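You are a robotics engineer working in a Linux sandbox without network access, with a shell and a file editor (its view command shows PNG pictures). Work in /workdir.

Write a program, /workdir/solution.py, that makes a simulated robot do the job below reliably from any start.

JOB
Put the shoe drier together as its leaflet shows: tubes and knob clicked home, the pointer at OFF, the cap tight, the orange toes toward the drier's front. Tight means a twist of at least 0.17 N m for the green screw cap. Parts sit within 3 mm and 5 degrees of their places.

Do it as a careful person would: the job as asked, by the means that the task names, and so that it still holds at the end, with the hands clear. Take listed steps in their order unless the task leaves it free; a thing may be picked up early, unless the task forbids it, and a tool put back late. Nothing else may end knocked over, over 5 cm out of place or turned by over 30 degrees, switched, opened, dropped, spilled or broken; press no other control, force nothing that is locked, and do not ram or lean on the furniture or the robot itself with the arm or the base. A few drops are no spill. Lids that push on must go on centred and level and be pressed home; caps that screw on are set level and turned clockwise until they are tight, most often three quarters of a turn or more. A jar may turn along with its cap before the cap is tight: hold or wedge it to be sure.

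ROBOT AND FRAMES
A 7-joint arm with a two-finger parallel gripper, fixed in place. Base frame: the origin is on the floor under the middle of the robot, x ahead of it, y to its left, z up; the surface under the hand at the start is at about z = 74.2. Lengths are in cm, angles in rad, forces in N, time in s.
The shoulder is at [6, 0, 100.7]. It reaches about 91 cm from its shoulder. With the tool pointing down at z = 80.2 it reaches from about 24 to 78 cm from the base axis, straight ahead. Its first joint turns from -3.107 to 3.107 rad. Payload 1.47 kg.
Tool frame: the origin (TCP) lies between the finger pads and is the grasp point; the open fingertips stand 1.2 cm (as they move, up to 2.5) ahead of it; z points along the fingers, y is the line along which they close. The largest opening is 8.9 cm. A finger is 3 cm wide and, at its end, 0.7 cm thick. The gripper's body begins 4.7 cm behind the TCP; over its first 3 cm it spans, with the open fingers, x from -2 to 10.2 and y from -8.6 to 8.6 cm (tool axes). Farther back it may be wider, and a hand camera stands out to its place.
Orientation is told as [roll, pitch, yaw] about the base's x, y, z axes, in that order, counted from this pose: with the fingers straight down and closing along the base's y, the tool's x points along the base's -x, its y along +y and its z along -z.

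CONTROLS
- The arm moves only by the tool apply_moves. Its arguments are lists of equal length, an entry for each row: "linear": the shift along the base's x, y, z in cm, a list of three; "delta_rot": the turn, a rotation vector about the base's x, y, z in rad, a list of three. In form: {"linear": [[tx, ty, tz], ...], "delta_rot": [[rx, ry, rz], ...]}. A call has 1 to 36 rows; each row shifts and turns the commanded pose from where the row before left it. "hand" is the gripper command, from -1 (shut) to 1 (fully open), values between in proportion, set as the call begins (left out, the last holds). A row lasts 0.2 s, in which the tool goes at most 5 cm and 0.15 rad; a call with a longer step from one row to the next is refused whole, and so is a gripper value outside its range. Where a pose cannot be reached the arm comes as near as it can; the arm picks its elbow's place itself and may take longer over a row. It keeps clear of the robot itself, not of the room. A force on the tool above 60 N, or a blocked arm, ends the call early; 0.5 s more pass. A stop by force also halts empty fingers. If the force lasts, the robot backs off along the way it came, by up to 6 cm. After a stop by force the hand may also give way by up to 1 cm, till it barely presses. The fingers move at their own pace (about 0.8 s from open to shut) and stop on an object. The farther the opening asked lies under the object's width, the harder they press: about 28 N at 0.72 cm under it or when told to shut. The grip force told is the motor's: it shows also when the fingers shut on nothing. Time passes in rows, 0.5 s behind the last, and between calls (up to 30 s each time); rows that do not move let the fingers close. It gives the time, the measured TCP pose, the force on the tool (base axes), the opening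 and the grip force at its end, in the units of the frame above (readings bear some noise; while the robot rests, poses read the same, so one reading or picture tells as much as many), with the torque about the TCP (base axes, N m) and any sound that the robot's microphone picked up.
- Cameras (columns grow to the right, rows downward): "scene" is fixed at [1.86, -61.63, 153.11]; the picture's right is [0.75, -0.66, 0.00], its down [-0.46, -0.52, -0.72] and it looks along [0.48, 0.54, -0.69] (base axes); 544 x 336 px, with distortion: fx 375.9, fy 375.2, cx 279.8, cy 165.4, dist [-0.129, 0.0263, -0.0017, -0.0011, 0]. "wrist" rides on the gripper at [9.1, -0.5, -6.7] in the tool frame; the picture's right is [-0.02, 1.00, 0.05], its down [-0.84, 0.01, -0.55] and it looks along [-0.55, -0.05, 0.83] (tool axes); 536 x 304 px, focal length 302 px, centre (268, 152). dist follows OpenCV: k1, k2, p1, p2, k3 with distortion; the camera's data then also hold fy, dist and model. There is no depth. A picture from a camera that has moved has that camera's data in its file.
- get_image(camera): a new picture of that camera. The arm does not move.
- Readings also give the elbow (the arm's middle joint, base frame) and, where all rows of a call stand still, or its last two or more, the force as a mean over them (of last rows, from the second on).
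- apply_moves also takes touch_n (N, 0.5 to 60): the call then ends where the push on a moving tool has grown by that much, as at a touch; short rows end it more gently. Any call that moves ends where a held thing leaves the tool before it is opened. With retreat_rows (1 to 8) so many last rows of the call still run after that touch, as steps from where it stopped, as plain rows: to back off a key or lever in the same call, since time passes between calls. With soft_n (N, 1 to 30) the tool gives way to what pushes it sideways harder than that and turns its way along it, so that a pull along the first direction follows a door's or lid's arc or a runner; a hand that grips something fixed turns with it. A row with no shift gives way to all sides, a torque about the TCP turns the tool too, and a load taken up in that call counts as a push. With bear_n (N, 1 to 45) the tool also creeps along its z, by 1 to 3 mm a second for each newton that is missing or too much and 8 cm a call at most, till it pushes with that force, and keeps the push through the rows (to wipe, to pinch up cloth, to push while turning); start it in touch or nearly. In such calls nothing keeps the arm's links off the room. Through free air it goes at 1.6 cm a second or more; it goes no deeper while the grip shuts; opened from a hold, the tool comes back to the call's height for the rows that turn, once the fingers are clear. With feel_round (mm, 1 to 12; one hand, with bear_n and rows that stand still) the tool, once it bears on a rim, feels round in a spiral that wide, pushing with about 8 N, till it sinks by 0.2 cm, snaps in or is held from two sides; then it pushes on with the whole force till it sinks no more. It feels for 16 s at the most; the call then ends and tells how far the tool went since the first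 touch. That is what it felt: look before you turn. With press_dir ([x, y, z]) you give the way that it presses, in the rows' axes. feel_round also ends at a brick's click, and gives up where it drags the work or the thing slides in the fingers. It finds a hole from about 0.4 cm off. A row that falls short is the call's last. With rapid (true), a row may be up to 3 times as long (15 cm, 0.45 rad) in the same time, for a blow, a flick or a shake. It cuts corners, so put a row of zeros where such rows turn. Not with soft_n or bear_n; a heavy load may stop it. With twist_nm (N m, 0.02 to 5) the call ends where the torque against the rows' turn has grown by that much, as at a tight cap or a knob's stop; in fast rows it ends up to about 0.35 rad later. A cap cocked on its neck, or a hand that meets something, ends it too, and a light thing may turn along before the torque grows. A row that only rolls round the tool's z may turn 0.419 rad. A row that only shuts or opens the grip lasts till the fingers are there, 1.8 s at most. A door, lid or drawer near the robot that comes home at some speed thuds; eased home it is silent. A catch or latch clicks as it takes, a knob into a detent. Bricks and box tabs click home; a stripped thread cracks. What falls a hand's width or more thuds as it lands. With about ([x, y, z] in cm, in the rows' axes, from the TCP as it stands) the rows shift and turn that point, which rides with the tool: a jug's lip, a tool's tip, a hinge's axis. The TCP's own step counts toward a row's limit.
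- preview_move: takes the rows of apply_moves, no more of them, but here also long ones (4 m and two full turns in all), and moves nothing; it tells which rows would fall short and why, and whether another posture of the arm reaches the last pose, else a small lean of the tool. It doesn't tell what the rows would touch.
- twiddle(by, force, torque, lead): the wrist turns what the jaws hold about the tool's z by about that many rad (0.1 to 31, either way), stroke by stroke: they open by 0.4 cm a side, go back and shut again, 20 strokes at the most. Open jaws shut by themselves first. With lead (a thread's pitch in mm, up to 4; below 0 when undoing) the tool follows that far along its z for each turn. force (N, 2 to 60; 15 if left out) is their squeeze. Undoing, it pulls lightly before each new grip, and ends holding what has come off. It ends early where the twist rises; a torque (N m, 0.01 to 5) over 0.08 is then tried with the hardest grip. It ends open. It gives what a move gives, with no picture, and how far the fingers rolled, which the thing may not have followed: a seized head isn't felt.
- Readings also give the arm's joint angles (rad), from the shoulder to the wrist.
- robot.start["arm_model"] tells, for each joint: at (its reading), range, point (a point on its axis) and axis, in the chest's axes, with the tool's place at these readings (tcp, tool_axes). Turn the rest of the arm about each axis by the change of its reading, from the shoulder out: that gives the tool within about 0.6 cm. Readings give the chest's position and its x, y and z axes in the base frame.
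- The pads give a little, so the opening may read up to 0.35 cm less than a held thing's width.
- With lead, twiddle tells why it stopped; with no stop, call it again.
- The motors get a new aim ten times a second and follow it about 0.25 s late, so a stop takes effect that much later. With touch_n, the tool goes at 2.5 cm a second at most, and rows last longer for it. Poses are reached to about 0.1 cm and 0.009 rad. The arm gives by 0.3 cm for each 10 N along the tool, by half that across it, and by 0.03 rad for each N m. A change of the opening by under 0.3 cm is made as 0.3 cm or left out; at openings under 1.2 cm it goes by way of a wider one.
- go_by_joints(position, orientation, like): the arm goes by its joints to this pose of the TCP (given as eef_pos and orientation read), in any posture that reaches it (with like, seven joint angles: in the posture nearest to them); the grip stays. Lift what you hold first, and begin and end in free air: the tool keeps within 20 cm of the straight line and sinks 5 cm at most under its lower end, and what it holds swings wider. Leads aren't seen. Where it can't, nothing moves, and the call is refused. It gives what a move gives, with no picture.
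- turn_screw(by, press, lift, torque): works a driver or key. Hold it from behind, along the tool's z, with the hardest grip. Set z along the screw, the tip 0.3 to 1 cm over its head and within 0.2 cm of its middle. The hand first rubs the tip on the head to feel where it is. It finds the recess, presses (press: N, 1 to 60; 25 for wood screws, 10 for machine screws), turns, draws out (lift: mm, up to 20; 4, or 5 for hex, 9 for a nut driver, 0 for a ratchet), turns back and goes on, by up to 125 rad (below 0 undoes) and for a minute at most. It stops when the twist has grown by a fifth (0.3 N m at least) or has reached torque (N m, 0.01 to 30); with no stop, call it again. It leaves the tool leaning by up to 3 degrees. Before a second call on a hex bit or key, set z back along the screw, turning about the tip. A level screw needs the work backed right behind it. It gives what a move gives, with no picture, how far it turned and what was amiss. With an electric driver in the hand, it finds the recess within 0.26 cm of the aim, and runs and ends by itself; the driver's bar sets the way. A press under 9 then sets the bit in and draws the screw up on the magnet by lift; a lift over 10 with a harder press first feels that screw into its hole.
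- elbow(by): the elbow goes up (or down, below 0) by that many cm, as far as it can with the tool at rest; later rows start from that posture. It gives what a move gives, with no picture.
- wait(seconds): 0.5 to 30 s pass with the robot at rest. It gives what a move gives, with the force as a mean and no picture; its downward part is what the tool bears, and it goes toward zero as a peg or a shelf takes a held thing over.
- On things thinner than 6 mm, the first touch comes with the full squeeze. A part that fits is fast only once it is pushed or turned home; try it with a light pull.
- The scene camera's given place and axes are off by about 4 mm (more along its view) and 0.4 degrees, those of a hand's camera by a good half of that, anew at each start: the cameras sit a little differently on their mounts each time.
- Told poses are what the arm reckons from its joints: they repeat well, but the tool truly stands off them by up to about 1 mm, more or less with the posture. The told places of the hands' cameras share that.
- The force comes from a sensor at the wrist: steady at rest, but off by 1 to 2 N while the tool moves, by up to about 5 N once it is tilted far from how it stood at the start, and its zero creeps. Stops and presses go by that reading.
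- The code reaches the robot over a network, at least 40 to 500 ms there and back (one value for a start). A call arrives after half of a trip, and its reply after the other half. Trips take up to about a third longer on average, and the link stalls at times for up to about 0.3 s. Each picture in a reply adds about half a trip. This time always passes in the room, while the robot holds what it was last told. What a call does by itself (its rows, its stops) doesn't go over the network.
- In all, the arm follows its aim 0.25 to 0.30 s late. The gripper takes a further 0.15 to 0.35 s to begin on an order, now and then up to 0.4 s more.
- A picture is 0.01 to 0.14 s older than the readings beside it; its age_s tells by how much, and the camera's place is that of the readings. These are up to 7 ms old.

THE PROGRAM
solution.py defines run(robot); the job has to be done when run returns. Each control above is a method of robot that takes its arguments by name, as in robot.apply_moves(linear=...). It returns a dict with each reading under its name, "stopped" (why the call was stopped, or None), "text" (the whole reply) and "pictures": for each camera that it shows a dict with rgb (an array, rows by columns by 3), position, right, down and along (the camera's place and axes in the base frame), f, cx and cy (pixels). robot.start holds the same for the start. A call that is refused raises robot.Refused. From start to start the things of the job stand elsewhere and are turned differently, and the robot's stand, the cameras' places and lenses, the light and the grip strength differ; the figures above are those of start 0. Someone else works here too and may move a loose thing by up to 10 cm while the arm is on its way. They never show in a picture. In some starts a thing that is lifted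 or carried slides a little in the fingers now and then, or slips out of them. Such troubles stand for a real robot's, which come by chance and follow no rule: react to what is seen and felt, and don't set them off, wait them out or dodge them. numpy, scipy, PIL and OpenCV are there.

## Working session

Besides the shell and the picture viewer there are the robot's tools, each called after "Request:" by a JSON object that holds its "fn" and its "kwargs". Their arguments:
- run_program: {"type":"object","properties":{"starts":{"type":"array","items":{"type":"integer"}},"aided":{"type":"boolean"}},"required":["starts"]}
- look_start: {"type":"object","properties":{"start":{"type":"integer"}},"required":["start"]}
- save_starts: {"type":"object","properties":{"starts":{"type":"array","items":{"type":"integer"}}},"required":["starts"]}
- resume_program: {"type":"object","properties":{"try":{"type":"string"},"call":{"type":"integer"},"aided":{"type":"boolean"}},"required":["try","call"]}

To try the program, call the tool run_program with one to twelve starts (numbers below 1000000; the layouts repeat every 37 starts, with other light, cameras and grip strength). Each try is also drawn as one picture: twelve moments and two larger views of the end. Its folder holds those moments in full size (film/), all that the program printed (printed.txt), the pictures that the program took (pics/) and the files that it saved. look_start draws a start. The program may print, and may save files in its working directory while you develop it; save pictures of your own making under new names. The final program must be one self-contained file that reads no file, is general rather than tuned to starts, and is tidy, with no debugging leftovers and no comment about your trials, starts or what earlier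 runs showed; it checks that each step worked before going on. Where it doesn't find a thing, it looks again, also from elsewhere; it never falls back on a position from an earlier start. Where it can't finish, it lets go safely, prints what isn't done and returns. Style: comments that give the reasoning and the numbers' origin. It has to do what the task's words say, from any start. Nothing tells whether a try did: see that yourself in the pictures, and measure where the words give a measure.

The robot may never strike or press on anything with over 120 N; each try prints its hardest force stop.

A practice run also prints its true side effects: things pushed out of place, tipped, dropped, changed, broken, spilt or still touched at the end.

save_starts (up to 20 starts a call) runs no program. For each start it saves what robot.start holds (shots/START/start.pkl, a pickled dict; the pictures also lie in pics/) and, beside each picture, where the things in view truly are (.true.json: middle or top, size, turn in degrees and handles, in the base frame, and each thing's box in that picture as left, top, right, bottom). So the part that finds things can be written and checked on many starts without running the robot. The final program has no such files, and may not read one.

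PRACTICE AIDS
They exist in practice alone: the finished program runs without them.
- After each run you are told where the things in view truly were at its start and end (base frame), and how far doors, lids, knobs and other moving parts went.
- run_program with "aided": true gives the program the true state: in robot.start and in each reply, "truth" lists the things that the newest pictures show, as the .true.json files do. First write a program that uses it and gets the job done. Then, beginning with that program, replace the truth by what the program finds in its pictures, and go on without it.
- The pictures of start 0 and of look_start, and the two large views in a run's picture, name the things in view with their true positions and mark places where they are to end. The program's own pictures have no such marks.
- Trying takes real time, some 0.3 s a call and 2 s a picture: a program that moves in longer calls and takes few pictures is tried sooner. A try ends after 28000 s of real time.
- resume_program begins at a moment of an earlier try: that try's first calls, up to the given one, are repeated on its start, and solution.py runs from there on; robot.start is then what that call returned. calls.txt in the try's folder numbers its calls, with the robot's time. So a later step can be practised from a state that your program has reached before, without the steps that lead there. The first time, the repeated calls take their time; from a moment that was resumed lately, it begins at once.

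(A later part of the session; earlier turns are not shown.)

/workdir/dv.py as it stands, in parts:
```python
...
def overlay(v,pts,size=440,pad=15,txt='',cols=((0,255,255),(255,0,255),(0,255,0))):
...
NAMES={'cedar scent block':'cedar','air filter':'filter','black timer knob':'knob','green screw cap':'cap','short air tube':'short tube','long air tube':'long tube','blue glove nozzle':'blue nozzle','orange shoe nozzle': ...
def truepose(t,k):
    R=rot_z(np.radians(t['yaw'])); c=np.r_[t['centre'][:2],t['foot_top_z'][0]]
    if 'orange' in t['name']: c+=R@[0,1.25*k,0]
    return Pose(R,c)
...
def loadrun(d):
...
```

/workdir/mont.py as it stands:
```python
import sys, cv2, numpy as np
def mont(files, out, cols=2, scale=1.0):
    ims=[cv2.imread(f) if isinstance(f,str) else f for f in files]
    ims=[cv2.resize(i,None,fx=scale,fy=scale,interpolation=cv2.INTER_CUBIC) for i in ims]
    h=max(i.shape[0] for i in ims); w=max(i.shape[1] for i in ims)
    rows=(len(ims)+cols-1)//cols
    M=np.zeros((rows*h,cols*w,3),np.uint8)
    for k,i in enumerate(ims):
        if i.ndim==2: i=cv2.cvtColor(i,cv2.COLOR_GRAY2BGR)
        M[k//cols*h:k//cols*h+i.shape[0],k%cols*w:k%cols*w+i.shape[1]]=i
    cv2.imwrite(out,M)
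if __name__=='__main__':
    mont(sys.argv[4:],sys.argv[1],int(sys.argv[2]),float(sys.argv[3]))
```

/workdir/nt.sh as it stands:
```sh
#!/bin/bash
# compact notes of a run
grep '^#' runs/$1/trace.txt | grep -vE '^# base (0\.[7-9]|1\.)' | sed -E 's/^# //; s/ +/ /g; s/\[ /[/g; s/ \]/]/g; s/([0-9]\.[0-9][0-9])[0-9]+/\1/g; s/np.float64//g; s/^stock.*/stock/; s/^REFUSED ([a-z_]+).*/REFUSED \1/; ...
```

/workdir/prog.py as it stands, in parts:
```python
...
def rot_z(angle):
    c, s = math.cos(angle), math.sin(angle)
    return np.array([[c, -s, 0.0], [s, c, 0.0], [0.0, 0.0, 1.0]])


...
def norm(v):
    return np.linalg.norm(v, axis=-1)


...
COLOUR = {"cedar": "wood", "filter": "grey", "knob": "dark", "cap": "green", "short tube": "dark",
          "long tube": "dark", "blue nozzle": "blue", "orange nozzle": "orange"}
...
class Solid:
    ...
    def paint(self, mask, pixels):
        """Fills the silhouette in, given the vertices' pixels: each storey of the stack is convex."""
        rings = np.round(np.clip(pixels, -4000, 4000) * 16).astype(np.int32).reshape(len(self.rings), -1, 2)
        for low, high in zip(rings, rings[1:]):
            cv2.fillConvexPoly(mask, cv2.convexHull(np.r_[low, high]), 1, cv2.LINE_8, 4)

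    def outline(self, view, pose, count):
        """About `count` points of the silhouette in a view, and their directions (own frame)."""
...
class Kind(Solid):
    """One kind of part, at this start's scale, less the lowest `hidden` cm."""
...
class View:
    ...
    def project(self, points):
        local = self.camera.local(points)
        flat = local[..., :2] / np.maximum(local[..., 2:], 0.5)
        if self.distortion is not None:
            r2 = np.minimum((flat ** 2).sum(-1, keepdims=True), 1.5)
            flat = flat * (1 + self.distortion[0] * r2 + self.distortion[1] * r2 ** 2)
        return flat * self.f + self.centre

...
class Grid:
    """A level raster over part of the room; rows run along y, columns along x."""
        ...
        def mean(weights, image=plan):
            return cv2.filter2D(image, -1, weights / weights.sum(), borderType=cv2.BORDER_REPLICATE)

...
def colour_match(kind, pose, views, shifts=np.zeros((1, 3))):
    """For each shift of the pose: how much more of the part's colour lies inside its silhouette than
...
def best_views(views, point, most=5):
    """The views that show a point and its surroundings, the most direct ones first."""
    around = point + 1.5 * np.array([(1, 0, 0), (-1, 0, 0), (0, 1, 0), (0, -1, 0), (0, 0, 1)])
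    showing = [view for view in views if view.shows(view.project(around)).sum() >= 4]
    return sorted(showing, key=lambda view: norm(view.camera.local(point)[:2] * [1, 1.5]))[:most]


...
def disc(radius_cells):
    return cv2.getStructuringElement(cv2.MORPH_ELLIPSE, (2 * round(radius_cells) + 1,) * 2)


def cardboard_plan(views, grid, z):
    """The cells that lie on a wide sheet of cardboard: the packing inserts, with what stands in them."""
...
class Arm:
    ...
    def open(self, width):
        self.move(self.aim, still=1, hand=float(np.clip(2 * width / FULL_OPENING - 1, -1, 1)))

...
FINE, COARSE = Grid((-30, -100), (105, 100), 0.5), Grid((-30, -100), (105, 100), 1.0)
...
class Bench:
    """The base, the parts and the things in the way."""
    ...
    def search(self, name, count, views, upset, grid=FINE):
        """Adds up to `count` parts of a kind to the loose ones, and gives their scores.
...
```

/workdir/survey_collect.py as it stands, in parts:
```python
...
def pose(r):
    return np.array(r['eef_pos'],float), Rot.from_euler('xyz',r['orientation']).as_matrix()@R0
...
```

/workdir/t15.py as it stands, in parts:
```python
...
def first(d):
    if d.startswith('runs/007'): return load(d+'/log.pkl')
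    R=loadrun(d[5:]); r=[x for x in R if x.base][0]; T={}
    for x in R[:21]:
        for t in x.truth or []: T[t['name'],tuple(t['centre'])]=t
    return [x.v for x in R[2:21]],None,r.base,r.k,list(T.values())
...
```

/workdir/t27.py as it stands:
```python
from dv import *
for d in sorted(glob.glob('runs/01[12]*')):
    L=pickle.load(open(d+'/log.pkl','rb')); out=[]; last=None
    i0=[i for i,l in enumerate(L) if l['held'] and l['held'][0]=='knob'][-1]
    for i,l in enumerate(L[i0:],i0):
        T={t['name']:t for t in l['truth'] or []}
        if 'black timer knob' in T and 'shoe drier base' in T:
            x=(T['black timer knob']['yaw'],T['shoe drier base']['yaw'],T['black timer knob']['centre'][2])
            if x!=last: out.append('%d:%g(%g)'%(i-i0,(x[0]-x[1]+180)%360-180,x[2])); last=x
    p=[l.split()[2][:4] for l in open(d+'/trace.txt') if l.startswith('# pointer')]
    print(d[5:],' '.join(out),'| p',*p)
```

Request:
{"fn": "run_program", "kwargs": {"starts": [17,18,20,22,23], "aided": true}}

```text
start 17: the program ran to its end; ended at 1182 s after 649 calls; force stops 0; side effects: none; picture: runs/013_start17/film.png
truly, at the start (base frame, cm): shoe drier base middle [41.0, 42.3, 78.1], turned -56.0 degrees; orange shoe nozzle middle [0.7, 65.7, 78.8], turned -137.0 degrees; blue glove nozzle middle [30.7, 72.0, 78.6], turned 104.0 degrees; orange shoe nozzle middle [33.4, 25.0, 78.8], turned 67.0 degrees; blue glove nozzle middle [62.1, 36.6, 78.6], turned -49.0 degrees; air filter middle [45.5, 12.3, 78.4], turned 130.0 degrees; cedar scent block middle [2.9, 43.8, 76.3], turned -66.0 degrees; long air tube middle [18.6, 68.4, 82.6], turned 139.0 degrees; short air tube middle [26.7, 61.5, 80.0], turned 139.0 degrees;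 long air tube middle [59.9, 24.2, 82.6], turned 130.0 degrees; short air tube middle [66.7, 16.1, 80.0], turned 127.0 degrees; green screw cap middle [12.1, 46.5, 77.9], turned -47.0 degrees; black timer knob middle [50.1, 3.5, 77.4], turned 100.0 degrees; packing insert middle [55.8, 14.0, 75.4], turned -50.0 degrees; shoe drier leaflet middle [58.4, 62.9, 87.6], turned -37.0 degrees
truly, at the end (base frame, cm): shoe drier base middle [41.0, 42.3, 78.1], turned -56.0 degrees; orange shoe nozzle middle [0.7, 65.7, 78.8], turned -137.0 degrees; blue glove nozzle middle [30.7, 72.0, 78.6], turned 104.0 degrees; orange shoe nozzle middle [33.4, 25.0, 78.8], turned 67.0 degrees; blue glove nozzle middle [62.1, 36.6, 78.6], turned -49.0 degrees; air filter middle [44.5, 44.7, 79.7], turned 123.0 degrees; cedar scent block middle [36.5, 43.1, 81.1], turned -64.0 degrees; long air tube middle [18.6, 68.4, 82.6], turned 139.0 degrees; short air tube middle [26.7, 61.5, 80.0], turned 139.0 degrees; long air tube middle [52.5, 15.2, 78.3], turned -50.0 degrees; short air tube middle [66.7, 16.1, 80.0], turned 127.0 degrees; green screw cap middle [24.1, 34.9, 76.6], turned 107.0 degrees; black timer knob middle [39.9, 37.9, 81.7], turned -51.0 degrees; shoe drier leaflet middle [58.4, 62.9, 87.6], turned -37.0 degrees; packing insert middle [55.8, 13.9, 75.4], turned -50.0 degrees
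truly, parts that move: card box left lid wing turns from 90 (shut) to 0 (open) degrees: 0 at the start, 0 to 0 on the way, 0 at the end; card box left back ear turns from 90 (shut) to 0 (open) degrees: 0 at the start, 0 to 0 on the way, 0 at the end; card box lid flap turns from 90 (shut) to 0 (open) degrees: 0 at the start, 0 to 0 on the way, 0 at the end
knob: its pointer does not stay at OFF
knob: its pointer does not stay at OFF
knob: its pointer does not stay at OFF
knob: its pointer does not stay at OFF
knob: its pointer does not stay at OFF
knob: its pointer does not stay at OFF
Not done: knob, cap, short tube, short tube, long tube, long tube, blue nozzle, blue nozzle, orange nozzle, orange nozzle

start 18: the program ran to its end; ended at 1516 s after 833 calls; force stops 0; side effects: none; picture: runs/013_start18/film.png
truly, at the start (base frame, cm): shoe drier base middle [48.0, 14.6, 76.8], turned -111.0 degrees; orange shoe nozzle middle [27.7, 13.3, 77.4], turned 10.0 degrees; blue glove nozzle middle [60.7, 32.2, 77.2], turned 121.0 degrees; orange shoe nozzle middle [64.9, -17.1, 77.4], turned 155.0 degrees; blue glove nozzle middle [24.6, -8.8, 77.2], turned 169.0 degrees; air filter middle [35.9, -4.2, 77.1], turned 85.0 degrees; cedar scent block middle [36.0, 21.6, 75.1], turned -175.0 degrees; long air tube middle [44.1, 50.5, 80.9], turned 100.0 degrees; short air tube middle [52.1, -15.2, 78.5], turned -93.0 degrees; long air tube middle [45.8, 41.0, 80.9], turned 99.0 degrees; short air tube middle [52.9, -5.6, 78.5], turned -95.0 degrees; green screw cap middle [29.0, 39.2, 76.6], turned -23.0 degrees; black timer knob middle [35.8, -11.8, 76.1], turned -151.0 degrees; packing insert middle [43.7, -9.6, 74.3], turned -95.0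 degrees; shoe drier leaflet middle [76.9, 16.0, 86.6], turned -86.0 degrees
truly, at the end (base frame, cm): 
truly, parts that move: card box lid turns from 90 (shut) to 0 (open) degrees: 0 at the start, 0 to 0 on the way, 0 at the end; card box lid flap turns from 90 (shut) to 0 (open) degrees: 0 at the start, 0 to 0 on the way, 0 at the end; card box right lid wing turns from 90 (shut) to 0 (open) degrees: 0 at the start, 0 to 0 on the way, 0 at the end; card box left lid wing turns from 90 (shut) to 0 (open) degrees: 0 at the start, 0 to 0 on the way, 0 at the end; card box left back ear turns from 90 (shut) to 0 (open) degrees: 0 at the start, 0 to 0 on the way, 0 at the end
cap: it does not go into its seat
cap: it does not go into its seat
cap: the fingers did not close on it as planned
cap: it does not go into its seat
cap: it does not go into its seat
cap: it does not go into its seat
Not done: cap, short tube, short tube, long tube, long tube, blue nozzle, blue nozzle, orange nozzle, orange nozzle

start 20: the program ran to its end; ended at 1293 s after 735 calls; force stops 0; side effects: none; picture: runs/013_start20/film.png
truly, at the start (base frame, cm): shoe drier base middle [41.9, 34.9, 76.7], turned -44.0 degrees; orange shoe nozzle middle [18.0, 74.0, 77.3], turned -105.0 degrees; blue glove nozzle middle [50.6, 44.7, 77.1], turned 140.0 degrees; orange shoe nozzle middle [25.5, 36.2, 77.3], turned 175.0 degrees; blue glove nozzle middle [42.6, -1.6, 77.1], turned 27.0 degrees; air filter middle [9.8, 51.0, 77.0], turned 123.0 degrees; cedar scent block middle [35.7, 59.7, 75.0], turned 125.0 degrees; long air tube middle [62.8, 14.1, 80.7], turned 124.0 degrees; short air tube middle [23.9, 60.1, 78.3], turned -58.0 degrees; long air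 tube middle [57.5, 21.9, 80.7], turned -55.0 degrees; short air tube middle [29.0, 52.1, 78.3], turned 123.0 degrees; green screw cap middle [46.8, 6.7, 76.5], turned -141.0 degrees; black timer knob middle [13.9, 44.7, 76.1], turned -124.0 degrees; packing insert middle [53.0, 13.1, 74.3], turned -56.0 degrees
truly, at the end (base frame, cm): shoe drier base middle [41.8, 34.9, 76.7], turned -46.0 degrees; orange shoe nozzle middle [18.0, 74.0, 77.3], turned -105.0 degrees; blue glove nozzle middle [37.8, 21.1, 75.2], turned 124.0 degrees; orange shoe nozzle middle [25.5, 36.2, 77.3], turned 175.0 degrees; blue glove nozzle middle [42.6, -1.6, 77.1], turned 27.0 degrees; air filter middle [44.6, 37.5, 78.1], turned -46.0 degrees; cedar scent block middle [37.7, 34.8, 79.4], turned 33.0 degrees; long air tube middle [62.8, 14.1, 80.7], turned 124.0 degrees; short air tube middle [23.9, 60.1, 78.3], turned -58.0 degrees; long air tube middle [57.5, 21.9, 80.7], turned -55.0 degrees; short air tube middle [16.7, 28.9, 74.5], turned 69.0 degrees; black timer knob middle [41.5, 30.8, 79.9], turned -41.0 degrees
truly, parts that move: card box left lid wing turns from 90 (shut) to 0 (open) degrees: 0 at the start, 0 to 0 on the way, 0 at the end; card box left back ear turns from 90 (shut) to 0 (open) degrees: 0 at the start, 0 to 0 on the way, 0 at the end; card box lid turns from 90 (shut) to 0 (open) degrees: 0 at the start, 0 to 0 on the way, 0 at the end; card box lid flap turns from 90 (shut) to 0 (open) degrees: 0 at the start, 0 to 0 on the way, 0 at the end; card box left side turns from 90 (shut) to 0 (open) degrees: -0 at the start, -0 to -0 on the way, -0 at the end
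knob: its pointer does not stay at OFF
knob: its pointer is not to be seen
knob: its pointer is not to be seen
knob: its pointer is not to be seen
knob: its pointer is not to be seen
knob: its pointer is not to be seen
Not done: knob, cap, short tube, short tube, long tube, long tube, blue nozzle, blue nozzle, orange nozzle, orange nozzle

start 22: the program ran to its end; ended at 1366 s after 765 calls; force stops 0; side effects: none; picture: runs/013_start22/film.png
truly, at the start (base frame, cm): shoe drier base middle [54.3, 13.0, 78.6], turned -88.0 degrees; orange shoe nozzle middle [71.9, 40.4, 79.3], turned -38.0 degrees; blue glove nozzle middle [34.8, 21.2, 79.0], turned 149.0 degrees; orange shoe nozzle middle [33.3, 12.5, 79.3], turned -132.0 degrees; blue glove nozzle middle [64.4, -4.3, 79.0], turned 64.0 degrees; air filter middle [36.4, -7.2, 78.9], turned -96.0 degrees; cedar scent block middle [38.8, 57.1, 76.7], turned -31.0 degrees; long air tube middle [56.5, 46.6, 83.0], turned 100.0 degrees; short air tube middle [54.5, -10.0, 80.4], turned -99.0 degrees; long air tube middle [58.4, 36.4, 83.0], turned -80.0 degrees; short air tube middle [53.0, -20.2, 80.4], turned 82.0 degrees; green screw cap middle [38.8, 35.6, 78.4], turned -85.0 degrees; black timer knob middle [32.4, -17.4, 77.9], turned 64.0 degrees; packing insert middle [48.1, 39.8, 75.9], turned -80.0 degrees
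truly, at the end (base frame, cm): shoe drier base middle [62.9, 12.0, 78.6], turned -87.0 degrees; orange shoe nozzle middle [29.3, 54.1, 76.9], turned 67.0 degrees; blue glove nozzle middle [34.8, 21.2, 79.0], turned 149.0 degrees; orange shoe nozzle middle [33.3, 12.5, 79.3], turned -132.0 degrees; blue glove nozzle middle [64.4, -4.3, 79.0], turned 64.0 degrees; air filter middle [67.1, 12.2, 80.2], turned -87.0 degrees; long air tube middle [66.8, 18.0, 85.9], turned 94.0 degrees; short air tube middle [59.3, 21.4, 83.3], turned -87.0 degrees; long air tube middle [40.4, 4.9, 76.2], turned 143.0 degrees; short air tube middle [60.4, 2.3, 83.3], turned 93.0 degrees; green screw cap middle [59.5, 14.8, 82.6], turned 122.0 degrees; black timer knob middle [59.8, 8.8, 82.1], turned -87.0 degrees
truly, parts that move: card box lid flap turns from 90 (shut) to 0 (open) degrees: 0 at the start, 0 to 0 on the way, 0 at the end; card box left lid wing turns from 90 (shut) to 0 (open) degrees: 0 at the start, 0 to 0 on the way, 0 at the end; card box lid turns from 90 (shut) to 0 (open) degrees: 0 at the start, 0 to 0 on the way, 0 at the end; card box left back ear turns from 90 (shut) to 0 (open) degrees: 0 at the start, 0 to 0 on the way, 0 at the end
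long tube: from close by, it is not where it seemed to be
long tube: from close by, it is not where it seemed to be
long tube: from close by, it is not where it seemed to be
long tube: there is no way to take it
long tube: from close by, it is not where it seemed to be
solution.py:795: RuntimeWarning: invalid value encountered in divide
  return total / np.maximum(count, min(2, len(views))), count
long tube: there is no way to take it
Not done: long tube, blue nozzle, blue nozzle, orange nozzle, orange nozzle

start 23: the program ran to its end; ended at 1749 s after 920 calls; force stops 0; side effects: none; picture: runs/013_start23/film.png
truly, at the start (base frame, cm): shoe drier base middle [48.5, 33.1, 77.1], turned -27.0 degrees; orange shoe nozzle middle [36.1, 63.2, 77.8], turned 61.0 degrees; blue glove nozzle middle [36.8, 21.1, 77.5], turned 131.0 degrees; orange shoe nozzle middle [48.9, -7.3, 77.8], turned 72.0 degrees; blue glove nozzle middle [39.5, 5.7, 77.5], turned -174.0 degrees; air filter middle [53.5, 6.5, 77.4], turned 124.0 degrees; cedar scent block middle [31.4, 27.8, 75.4], turned -29.0 degrees; long air tube middle [73.5, 8.1, 81.3], turned -55.0 degrees; short air tube middle [30.5, 52.0, 78.8], turned 139.0 degrees; long air tube middle [67.9, 16.3, 81.3], turned -56.0 degrees; short air tube middle [23.0, 58.5, 78.8], turned -42.0 degrees; green screw cap middle [19.6, 37.0, 76.9], turned 178.0 degrees; black timer knob middle [57.1, 0.0, 76.4], turned 77.0 degrees; packing insert middle [20.8, 48.3, 74.6], turned -41.0 degrees; shoe drier leaflet middle [64.3, 54.9, 86.8], turned -53.0 degrees
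truly, at the end (base frame, cm): shoe drier base middle [48.5, 33.1, 77.1], turned -27.0 degrees; orange shoe nozzle middle [44.8, 38.1, 93.6], turned -28.0 degrees; blue glove nozzle middle [55.3, 26.4, 88.4], turned -27.0 degrees; orange shoe nozzle middle [54.7, 33.0, 93.6], turned -26.0 degrees; blue glove nozzle middle [39.1, 34.7, 88.4], turned -28.0 degrees; air filter middle [50.4, 36.6, 78.6], turned 153.0 degrees; long air tube middle [45.4, 39.2, 84.1], turned -27.0 degrees; short air tube middle [39.1, 34.7, 81.6], turned 153.0 degrees; long air tube middle [55.3, 34.1, 84.1], turned 153.0 degrees; short air tube middle [55.3, 26.3, 81.6], turned 153.0 degrees; green screw cap middle [44.5, 31.6, 80.9], turned -108.0 degrees; black timer knob middle [49.6, 29.0, 80.4], turned -29.0 degrees; shoe drier leaflet middle [64.3, 54.9, 86.8], turned -53.0 degrees
truly, parts that move: card box left lid wing turns from 90 (shut) to 0 (open) degrees: 0 at the start, 0 to 0 on the way, 0 at the end; card box left back ear turns from 90 (shut) to 0 (open) degrees: 0 at the start, 0 to 0 on the way, 0 at the end; card box lid flap turns from 90 (shut) to 0 (open) degrees: 0 at the start, 0 to 0 on the way, 0 at the end; card box lid turns from 90 (shut) to 0 (open) degrees: 0 at the start, 0 to 0 on the way, 0 at the end
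long tube: from close by, it is not where it seemed to be
long tube: from close by, it is not where it seemed to be
long tube: from close by, it is not where it seemed to be
The shoe drier is put together.
```

```bash
cd /workdir && sed -i "s/runs\/01\[12\]\*/runs\/'+sys.argv[1]+'*/" t27.py && python3 t27.py 013 | cut -c1-330; n=$(grep -n "KNOBTURNED" runs/013_start17/trace.txt | head -1 | cut -d: -f1); tail -n +$((n-4)) runs/013_start17/trace.txt | head -17 | sed -E 's/ t=[0-9.]+//; s/ j7=.*ez=[0-9.]+//; s/mF=None //; s/ mF=\[[^]]*\]//; s/apply //' | cut -c1-170; ./nt.sh 013_start22 | sed -E 's/array//g; s/\|(grip|held|touch|top|sink|in seat|scores)[^|]*//g' | cut -c1-1300
```

```text
013_start17 0:-1(83.4) 1:-1(81.8) 3:5(81.7) | p -1.6 5.35 5.84 5.63 6.45 6.45 5.70 6.36 6.08 8.70 6.02 6.44 6.16 8.48 5.72 6.49 4.95 6.66 6.11 6.25 6.10 6.40 6.55 6.50 5.88
013_start18 0:-1(81.6) 1:-1(80.1) 3:-1(80) | p -1.9 -2.0 -1.8
013_start20 0:-1(81.4) 1:0(80) 3:5(79.9) 4:6(79.9) 7:5(79.9) | p -0.0 3.84 3.98 5.20 5.39 None None None None None
013_start22 0:0(83.7) 1:0(82.2) 3:0(82.1) | p 0.15 -0.0
013_start23 0:-4(82) 1:-4(80.5) 3:-2(80.5) 4:-2(80.4) | p -2.2 -1.8 -0.0
# grip -0.062
  227 {} p=[39.86, 37.91, 83.87] o=[0.0, -0.002, 0.197] F=[0.3, 0.5, 0.3] T=[0.03, 0.0, -0.29] w=3.29  
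  228 {'hand': -0.03329548458524767} p=[39.86, 37.91, 83.87] o=[0.0, -0.002, 0.206] F=[-0.1, -0.2, 0.4] T=[0.02, -0.01, -0.01] w=4.28  
  229 {} p=[39.8, 37.91, 86.78] o=[0.0, -0.002, 0.206] F=[0.0, -0.2, 0.1] T=[0.03, 0.02, -0.03] w=4.28  
# KNOBTURNED
  230 look[73]
# base 0.887 267 [ 0.03  -0.005] 0.001
# pointer 5.352
  231 {'hand': -0.03329548458524767} p=[39.8, 37.9, 86.74] o=[0.0, -0.002, 0.206] F=[0.0, -0.2, 0.3] T=[0.03, 0.01, -0.02] w=4.28  
  232 {} p=[39.91, 37.89, 86.75] o=[0.0, -0.002, 0.206] F=[0.1, -0.1, 0.3] T=[0.01, 0.03, -0.01] w=4.28  
  233 {'touch_n': 6} p=[39.82, 37.88, 83.83] o=[-0.002, 0.0, 0.197] F=[0.2, 0.1, 0.1] T=[-0.01, 0.04, 0.0] w=4.28  
  234 {'hand': -1.0} p=[39.83, 37.89, 83.87] o=[-0.002, 0.0, 0.197] F=[0.2, -0.1, 0.6] T=[-0.02, 0.04, 0.0] w=3.29  
# grip -0.012
  235 {} p=[39.82, 37.89, 83.86] o=[-0.002, 0.0, 0.117] F=[0.1, 0.1, 0.3] T=[0.0, 0.02, 0.27] w=3.29  
  236 {'hand': -0.03329548458524767} p=[39.82, 37.89, 83.86] o=[-0.002, 0.0, 0.108] F=[0.1, -0.2, 0.2] T=[0.03, 0.01, -0.01] w=4.28  
  237 {} p=[39.73, 37.87, 86.74] o=[-0.002, 0.0, 0.108] F=[0.0, -0.1, -0.2] T=[-0.01, 0.01, 0.0] w=4.28  
  238 look[74]
scores [.84 .83 .85 .83 .96 .93 .93 .93 .77 .94 .95 .89]|stock|SETUP filter [1. -. -.] None|SETUP knob [.99 -. .06] [64.70 -12.12 76.48]
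PLAN knob False 11.02 4.77 -30.00|refit knob .96 [.03 -.01 .]|SETUP long tube [-. -1. -.] [44.76 10.67 76.22]
PLAN long tube False 11.56 7.68 -60.00|refit long tube .90 [-.06 .08 .]|SETUP orange nozzle [. .99 .07] [35.24 51.18 76.56]
PLAN orange nozzle False 8.42 4.11 -37.50|refit orange nozzle .93 [-.02 .02 .]|SETUPDONE|base .17 340 [-.14 -.15] .01|base .19 386 [-.86 -.8] -.00|stock
PLAN cedar True .03 .00 .00|refit cedar .85 [.01 .07 -.]
PLAN filter True 1.37 .00 .00|refit filter .78 [.04 .00 .]|inspect [(.86)] 4 (([65.31, -12.11, 76.48]), ([-.22, -.97, -.00])) [65.34 -12.12 76.55] [-.21 -.97 -.00]
PLAN knob False 7.25 2.65 -30.00|refit knob .93 [.02 .06 -.]
PLAN knob True 1.16 .00 .00|refit knob .88 [.06 -.07 .]|pointer .15|pressed [-8. -1. 38.] ['snap']|KNOBTURNED|pointer -.04
PLAN cap True .04 .00 .00|refit cap .95 [.04 .11 .]|twists [.1 .11 .12 .14 .15 .15 .16 .16 .18 .19 .2 .22 .23 .25 .22 .27 .26 .24 .28 .29 .27 .31 .3 .27 .27 .32 .28 .28 .3 .39 .43 .4 .39 .43 .4 .36 .33 .34 .35 .38]
PLAN short tube True .24 .00 .00|refit short tube .82 [-.02 .08 .]|pressed [-4. -2. 13.] ['snap']
PLAN short tube True .32 .00 .00|refit short tube .76 [-.05 -.07 .]|pressed [-4. -1. 17.] ['snap']
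PLAN long tube True .13 .00 .00|refit long tube .81 [-.06 -.00 .]|pressed [-2. -1. 13.] ['snap']|inspect [(.61)] 4 (([44.75, 10.69 , 75.97]), ([-.59, -.80, .01])) [44.70 10.60 76.27] [-.60 -.79 .]|TROUBLE from close by, it is not where it seemed to be|stock|inspect [] 2 [] [82.24 -56.76 74.90] [-.04 -.99 .12]|TROUBLE from close by, it is not where it seemed to be|stock|inspect [] 2 [] [80.82 -68.56 78.92] [.04 .99 -.11]|TROUBLE from close by, it is not where it seemed to be|stock|inspect [] 1 [] [82.17 -60.77 75.46] [-.07 -.98 .14]|TROUBLE there is no way to take it|stock|inspect [(.46)] 4 (([36.97, .36, 76.12]), ([.60, .79, -.01])) [44.64 10.67 76.20] [-.60 -.79 -.02]|TROUBLE from close by, it is not where it seemed to be|stock|inspect [] 0 [] [82.36 -67.23 75.69] [-.05 -.99 .04]|TROUBLE there is no way to take it|cpu 1001.88|
```

```bash
cd /workdir && cat > t30.py <<'EOF'
from dv import *
num=lambda s,k:np.array(eval(re.search(' '+k+r'=(\[[^]]*\])',s).group(1)))
for d in sys.argv[1:]:
    T=open(f'runs/{d}/trace.txt').read().split('\n'); j=[i for i,l in enumerate(T) if l.startswith('# pressed')][0]; i=max(k for k in range(j) if T[k].startswith('# top'))
    z=T[i-2]; p0=num(T[i-1],'p'); print(d,'o',num(T[i-1],'o'),T[i])
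    for l in T[i+1:j][::1 if j-i<8 else 2]:
        o=num(l,'o'); R=rot_z(o[2]); F=(num(l,'mF')-num(z,'F'))@R; M=(num(l,'T')-num(z,'T'))@R*100
        print('   dp',((num(l,'p')-p0)@R).round(2),'o',(o-num(T[i-1],'o')).round(3),'F',F.round(0),'Mz',M[2].round(),'c',np.round([(-M[1]-2.45*F[0])/F[2],(M[0]-2.45*F[1])/F[2]],1),'snap' in l or '')
EOF
python3 t30.py 013_start17 013_start20 012_start15 012_start6 013_start22 012_start14
```

```text
013_start17 o [-0.002  0.     0.054] # top 0.132
   dp [ 0.02  0.04 -0.04] o [0. 0. 0.] F [-0.  0.  3.] Mz -2.0 c [ 1.6 -0.8] 
   dp [ 0.09  0.11 -0.02] o [ 0.004 -0.003  0.   ] F [-1. -1.  9.] Mz -1.0 c [-0.3  0.2] 
   dp [ 0.1   0.1  -0.02] o [ 0.004 -0.002  0.   ] F [-2. -2. 13.] Mz -1.0 c [-0.2 -0.3] 
   dp [ 0.09  0.12 -0.04] o [ 0.004 -0.005 -0.002] F [-3. -3. 17.] Mz -1.0 c [-0.3 -0.2] 
   dp [ 0.08  0.06 -0.14] o [ 0.006 -0.003  0.   ] F [-4. -3. 20.] Mz 2.0 c [-0.5  0.2] True
013_start20 o [ 0.002  0.    -0.234] # top 0.167
   dp [ 0.03  0.05 -0.01] o [ 0.    -0.001 -0.001] F [ 0. -2.  6.] Mz 0.0 c [-1.2  0.7] 
   dp [ 0.02  0.04 -0.02] o [ 0.003 -0.003 -0.002] F [-2. -4. 13.] Mz 0.0 c [-0.7  0.2] 
   dp [ 0.02  0.04 -0.04] o [ 0.005 -0.004  0.   ] F [-4. -6. 22.] Mz 0.0 c [-0.5  0.2] 
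   dp [ 0.01  0.02 -0.05] o [ 0.01  -0.007  0.   ] F [-5. -7. 30.] Mz 0.0 c [-0.4  0.1] 
012_start15 o [0.002 0.    1.992] # top 0.141
   dp [ 0.03 -0.   -0.04] o [-0.004  0.    -0.001] F [-0. -0.  3.] Mz -1.0 c [ 0.8 -1.6] 
   dp [ 0.02 -0.12 -0.02] o [-0.004 -0.002  0.001] F [ 1.  2. 10.] Mz 0.0 c [0.6 0.7] 
   dp [ 0.02 -0.12 -0.02] o [-0.006  0.    -0.001] F [-0.  3. 13.] Mz 0.0 c [0.4 0.4] 
   dp [ 0.05 -0.08 -0.1 ] o [-0.007  0.    -0.001] F [ 0.  5. 17.] Mz 0.0 c [ 0.3 -0. ] True
012_start6 o [0.    0.002 0.056] # top 0.118
   dp [0.01 0.03 0.  ] o [ 0.002 -0.002  0.   ] F [-0. -0.  3.] Mz 0.0 c [0.9 0.3] 
   dp [ 0.03  0.02 -0.01] o [ 0.003 -0.004  0.   ] F [-2. -2. 10.] Mz 0.0 c [-0.1 -0. ] 
   dp [ 0.03  0.02 -0.02] o [ 0.005 -0.006  0.   ] F [-4. -4. 18.] Mz 0.0 c [-0.2  0. ] 
   dp [ 0.02  0.02 -0.03] o [ 0.009 -0.009  0.   ] F [-6. -5. 24.] Mz 0.0 c [-0.3 -0. ] 
   dp [ 0.01  0.01 -0.04] o [ 0.012 -0.012  0.   ] F [-6. -6. 31.] Mz 0.0 c [-0.4 -0.1] 
   dp [ 0.    0.01 -0.06] o [ 0.016 -0.018  0.   ] F [-7. -5. 37.] Mz -1.0 c [-0.2 -0.1] 
013_start22 o [ 0.     0.005 -0.496] # top 0.165
   dp [ 0.03  0.03 -0.01] o [ 0.    -0.002  0.   ] F [-1. -1.  4.] Mz 0.0 c [ 1.2 -0.5] 
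   dp [ 0.02  0.02 -0.02] o [ 0.002 -0.003  0.   ] F [-3. -3. 11.] Mz 0.0 c [ 0.3 -0.1] 
   dp [ 0.02  0.01 -0.03] o [ 0.005 -0.005  0.002] F [-6. -4. 19.] Mz 0.0 c [-0.2  0. ] 
   dp [ 0.01  0.   -0.03] o [ 0.009 -0.01   0.   ] F [-5. -4. 25.] Mz 0.0 c [-0.2 -0.1] 
   dp [ 0.    0.   -0.04] o [ 0.01  -0.012  0.   ] F [-7. -6. 33.] Mz 0.0 c [-0.4 -0.3] 
   dp [-0.05 -0.05 -0.13] o [ 0.014 -0.014  0.   ] F [-7. -5. 39.] Mz -2.0 c [-0.6 -0.1] True
012_start14 o [ 0.002 -0.002 -2.433] # top 0.157
   dp [-0.03  0.03 -0.01] o [0.    0.002 0.   ] F [ 1. -1.  4.] Mz 0.0 c [-0.3  0.1] 
   dp [-0.02  0.03 -0.02] o [0. 0. 0.] F [ 4. -3. 10.] Mz 1.0 c [ 0.1 -0.1] 
   dp [-0.02  0.03 -0.03] o [0.001 0.004 0.   ] F [ 3. -3. 13.] Mz 0.0 c [0.1 0. ] 
   dp [ 0.01  0.   -0.15] o [0.001 0.002 0.   ] F [ 4. -5. 17.] Mz -1.0 c [ 0.4 -0.1] True
```

```bash
cd /workdir && cat > t31.py <<'EOF'
# overlays for the n-th inspect of a run:  run n [run n ...]
from dv import *
def inspects(run):
    T=open(f'runs/{run}/trace.txt').read().split('\n'); idx=[]
    for l in T:
        m=re.search(r'look\[(\d+)\]',l)
        if m: last=int(m.group(1))
        if l.startswith('# inspect'): idx.append((last,int(re.search(r'\] (\d) ',l).group(1)),np.array([float(x) for x in re.findall(r'\[([^]]*)\]',l)[-2].split()])))
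    return idx
def redo(R,last,n,at):
    rs=R[last-n+1:last+1]; r=rs[-1]; V=[x.v for x in rs]; b=Bench(r.base,r.k); b.inserts=cardboard_plan([x.v for x in R[2:21]],FINE,b.insert_top)
    part=min(r.parts,key=lambda p:norm(p.pose.t-at)); b.loose=[p for p in r.parts if p is not part]; m=part.pose(part.kind.middle)
    s=b.search(part.kind.name,1,V,True,Grid(m-8,m+8,.5)); return b,V,s,(b.loose[-1] if s else part)
if __name__=='__main__':
  ims=[]
  for run,k in zip(sys.argv[1::2],sys.argv[2::2]):
    R=loadrun(run); b,V,s,(kind,pose)=redo(R,*inspects(run)[int(k)])
    print(run,kind.name,s,pose.t,pose.R[:,2],[round(colour_match(kind,pose,[v])[0],2) for v in V])
    ims+=[overlay(v,pose(kind.outline(v,pose,60)[0]),380,25,kind.name) for v in (V*4)[:4]]
  mont(ims,'v/a.png',4,1.0)
EOF
for r in 18 23; do ./nt.sh 013_start$r | sed -E 's/array//g; s/\|(grip|touch|top|sink|in seat|scores|twists|refit)[^|]*//g; s/\]\)\) \[[^|]*//g' | cut -c1-420 | head -16; done; python3 t31.py 013_start22 1 013_start18 -1 013_start18 1
```

```text
scores [.82 .78 .83 .79 .94 .92 .94 .92 .77 .92 .93 .84]|stock|SETUP filter [-1. -. -.] None|SETUP cap [1. -. -.] [29.48 25.10 75.3]
PLAN cap False 5.16 2.09 -30.00|inspect [(.88)] 4 (([29.00, 24.65, 75.40]), ([-.72, .68, .00|SETUP cap [. -. 1.] [38.96 29.00 75.93]
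PLAN cap False 6.99 1.94 -115.00|SETUP long tube [-. 1. -.] [20.86 66.26 74.49]
PLAN long tube False 9.62 6.11 -37.50|SETUP blue nozzle [. .98 .16] None|SETUPDONE|stock
PLAN cedar True .21 .00 .00|held [.99 .97] [.00 .02] -.00
PLAN filter True 1.51 .00 .00|held [.81 .36] [-.13 -.01] -.01
PLAN knob True 2.07 .00 .00|held [.98 .99] [-.03 .02] -.00|pointer -1.96|pressed [-4. -1. 13.] ['snap']|KNOBTURNED|pointer -2.02|pointer -1.82
PLAN cap True .12 .00 .00|held [.62 .88] [-.06 .00] -.05|held [.66 .82] [-.08 -.05] -.03|held [.84 .85] [-.00 -.02] -.00|TROUBLE it does not go into its seat|stock|inspect [(.89)] 4 (([31.57, 24.58, 73.33]), ([-., -., 1.
PLAN cap True .09 .00 .00|held [.82 .80] [-.00 .01] .00|held [.68 .80] [.20 .09] .11|held [.90 .91] [-.16 -.07] -.00|TROUBLE it does not go into its seat|stock
PLAN cap True .08 .00 .00|TROUBLE the fingers did not close on it as planned|stock
PLAN cap True .18 .00 .00|held [.69 .82] [.21 .05] .13|held [.93 .93] [-.13 -.03] -.00|held [.93 .93] [.00 -.00] -.00|TROUBLE it does not go into its seat|stock|inspect [(.88)] 4 (([34.61, 24.3 , 73.31]), ([-., -., 1.
PLAN cap True .09 .00 .00|held [.65 .82] [.21 .07] .12|held [.93 .91] [-.13 -.04] -.00|held [.94 .93] [.00 -.00] -.00|TROUBLE it does not go into its seat|stock
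PLAN cap True .16 .00 .00|held [.73 .84] [.17 .04] .12|held [.93 .91] [-.10 -.02] -.00|held [.92 .92] [-.02 -.00] -.00|TROUBLE it does not go into its seat|cpu 323.65|
scores [.81 .78 .82 .79 .94 .83 .89 .88 .79 .89 .90 .78]|stock|SETUP filter [-. 1. -.] [43.98 18.03 75.90]
PLAN filter False 5.43 3.14 -45.00|REFUSED go_by_joints|SETUP knob [.99 -. .06] [38.20 12.2 75.17]
PLAN knob False 14.03 7.68 60.00|SETUP long tube [-. -1. -.] [-3.77 54.15 74.92]
PLAN long tube False 11.35 7.68 -60.00|REFUSED go_by_joints|SETUP orange nozzle [.99 -. -.06] None|SETUPDONE|stock
PLAN cedar True .20 .00 .00|held [.95 .99] [-.02 -.03] -.01|inspect [(.85)] 4 (([44.04, 17.99, 75.76]), ([.36, -.93 , .00
PLAN filter False 1.79 .43 65.00
PLAN filter True 1.56 .00 .00|held [.96 .95] [.04 -.01] -.01|inspect [(.82)] 4 (([38.24 , 11.86, 75.06]), ([.93, .34, -.00
PLAN knob False 8.00 3.45 55.00
PLAN knob True 1.18 .00 .00|held [1. 1.] [-.06 -.02] .00|pointer -2.21|pointer -1.88|pressed [-7. -5. 39.] ['snap']|KNOBTURNED|pointer -.09
PLAN cap True .03 .00 .00|held [.97 .95] [.03 -.02] -.00
PLAN short tube True .22 .00 .00|held [.93 .76] [-.11 -.01] -.00|pressed [-4. -3. 19.] ['snap']
PLAN short tube True .56 .00 .00|held [.96 .96] [-.05 -.03] -.00|pressed [-6. -3. 20.] ['snap']
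PLAN long tube True .07 .00 .00|held [.99 .97] [-.09 -.01] -.00|pressed [-3. -3. 20.] ['snap']|REFUSED go_by_joints|REFUSED go_by_joints|REFUSED go_by_joints|REFUSED go_by_joints|inspect [] 4 [] [-10.34 17.82 73.62] [-. -. 1.]|TROUBLE from close by, it is not where it seemed to be|REFUSED go_by_joints|REFUSED go_by_joints|stock|inspect [] 2 [] [102.79 26.34 74.63] [-.97 .17 .12]|TROUBLE from close by, it is not where
PLAN long tube False 9.31 6.03 -35.00
PLAN long tube True .24 .00 .00|held [.99 .99] [-.10 -.01] -.00|pressed [-4. -3. 21.] ['snap']
PLAN blue nozzle True .29 .00 .00|held [.95 .55] [-.02 -.02] -.00
013_start22 long tube [np.float64(0.6169282149090078)] [44.755 10.69  75.97 ] [-0.598 -0.802  0.017] [np.float64(0.61), np.float64(0.42), np.float64(0.36), np.float64(0.34)]
013_start18 cap [np.float64(0.8848034060075403)] [34.618 24.3   73.316] [-0. -0.  1.] [np.float64(0.8), np.float64(0.83), np.float64(0.84), np.float64(0.82)]
013_start18 cap [np.float64(0.8995406198327118)] [31.574 24.587 73.338] [-0. -0.  1.] [np.float64(0.81), np.float64(0.82), np.float64(0.85), np.float64(0.87)]
```

View /workdir/v/a.png

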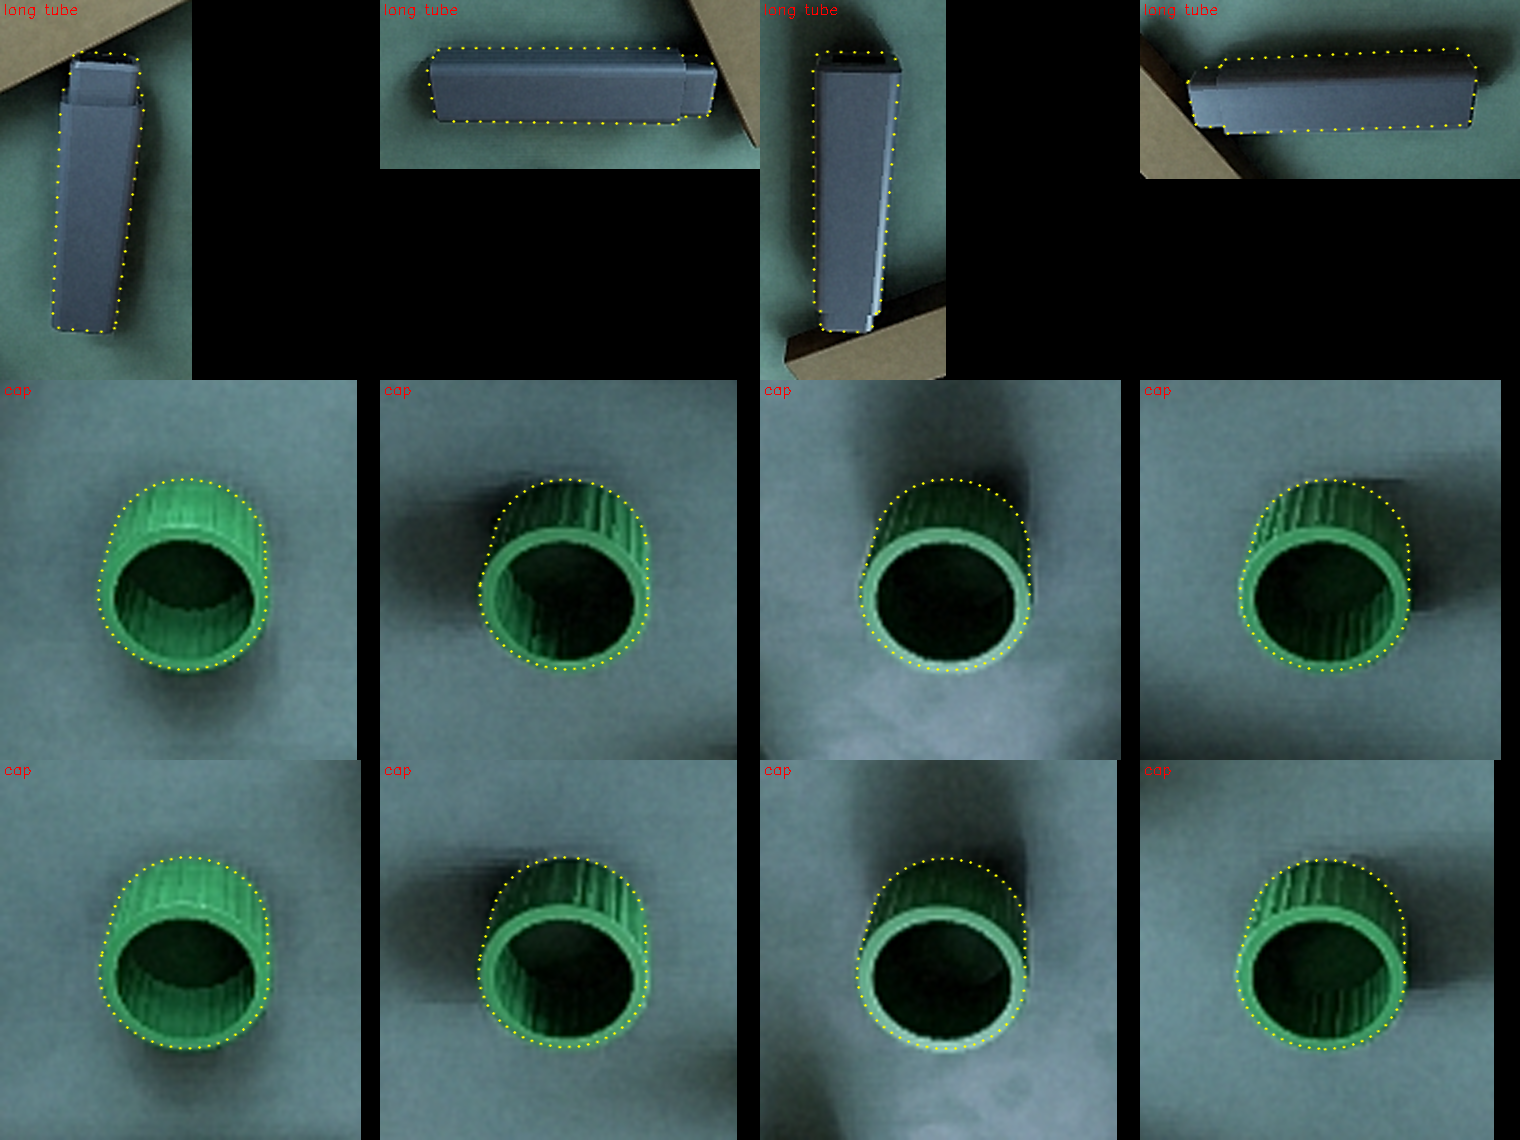

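```bash
cd /workdir && cat > t32.py <<'EOF'
from dv import *
from t31 import *
from t15 import first
from multiprocessing import Pool
def feats(v):
    s=cv2.GaussianBlur(v.rgb*v.lens.gain,(0,0),.7)+8
    return np.dstack([np.log(s[...,0]/s[...,1]),np.log(s[...,2]/s[...,1]),s.mean(2)/s.mean(),s.mean(2)])
def px(kind,pose,V):
    I,O=[],[]
    for v in best_views(V,pose(kind.middle)):
        m=np.zeros_like(v.clear); kind.paint(m,v.project(pose(kind.vertices))); F=feats(v)
        for L,k in ((I,cv2.erode(m,disc(1))),(O,cv2.dilate(m,disc(4))-cv2.dilate(m,disc(1)))): L.append(np.random.permutation(F[(k&v.clear)>0])[:200])
    return np.concatenate(I),np.concatenate(O)
def one(f):
    V,lens,B,k,T=first(f); return [(NAMES[t['name']],*px(Kind(NAMES[t['name']],k,0 if 'knob' in t['name'] else 1.2),truepose(t,k),V)) for t in T if COLOUR.get(NAMES.get(t['name'])) in('dark','grey')]
F={f.split('start')[1]:f for f in sorted(sum((glob.glob('runs/'+a+'*') for a in ('007','011','012','013')),[]))}
with Pool(2) as p: A=sum(p.map(one,F.values(),1),[])
Ly=[]
for run,k in (('013_start22',1),('013_start23',-1),('013_start22',0),('013_start23',1)):
    R=loadrun(run); ins=inspects(run)[k]; b,V,s,(kind,pose)=redo(R,*ins); print(kind.name,s)
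    Ly+=[('lying',*px(kind,pose,V)),('lying',*px(kind,pose,[r.v for r in R[28:ins[0]] if r.v.camera.t[2]>115][-40:]))]
pickle.dump(A+Ly,open('v/dark.pkl','wb'))
ims=[]
for j in (1,2):
  for S in ([a for a in A if 'tube' in a[0]],[a for a in A if 'tube' not in a[0]],Ly):
    X=np.concatenate([a[j] for a in S]); g=-.85*X[:,0]-.52*X[:,1]
    H=np.histogram2d(X[:,1],X[:,2],[100,100],[[-.5,.5],[0,2.5]])[0]; im=cv2.applyColorMap(np.uint8(np.log1p(H)/np.log1p(H.max())*255),cv2.COLORMAP_INFERNO); im=cv2.resize(im[::-1],(500,300),interpolation=0)
    for g in (-.2,0,.2): yy=int((.5-g)*300); cv2.line(im,(0,yy),(511,yy),(90,90,90)); cv2.putText(im,str(g),(0,yy),0,.4,(255,255,255))
    for g in (.5,1,1.5,2): cv2.line(im,(int(200*g),0),(int(200*g),389),(90,90,90))
    ims.append(im)
mont(ims,'v/a.png',3,1.0)
EOF
python3 t32.py
```

```text
long tube [np.float64(0.6169282149090078)]
long tube [np.float64(0.6379835535605287)]
knob [np.float64(0.8698238030620651)]
knob [np.float64(0.8283331817707469)]
```

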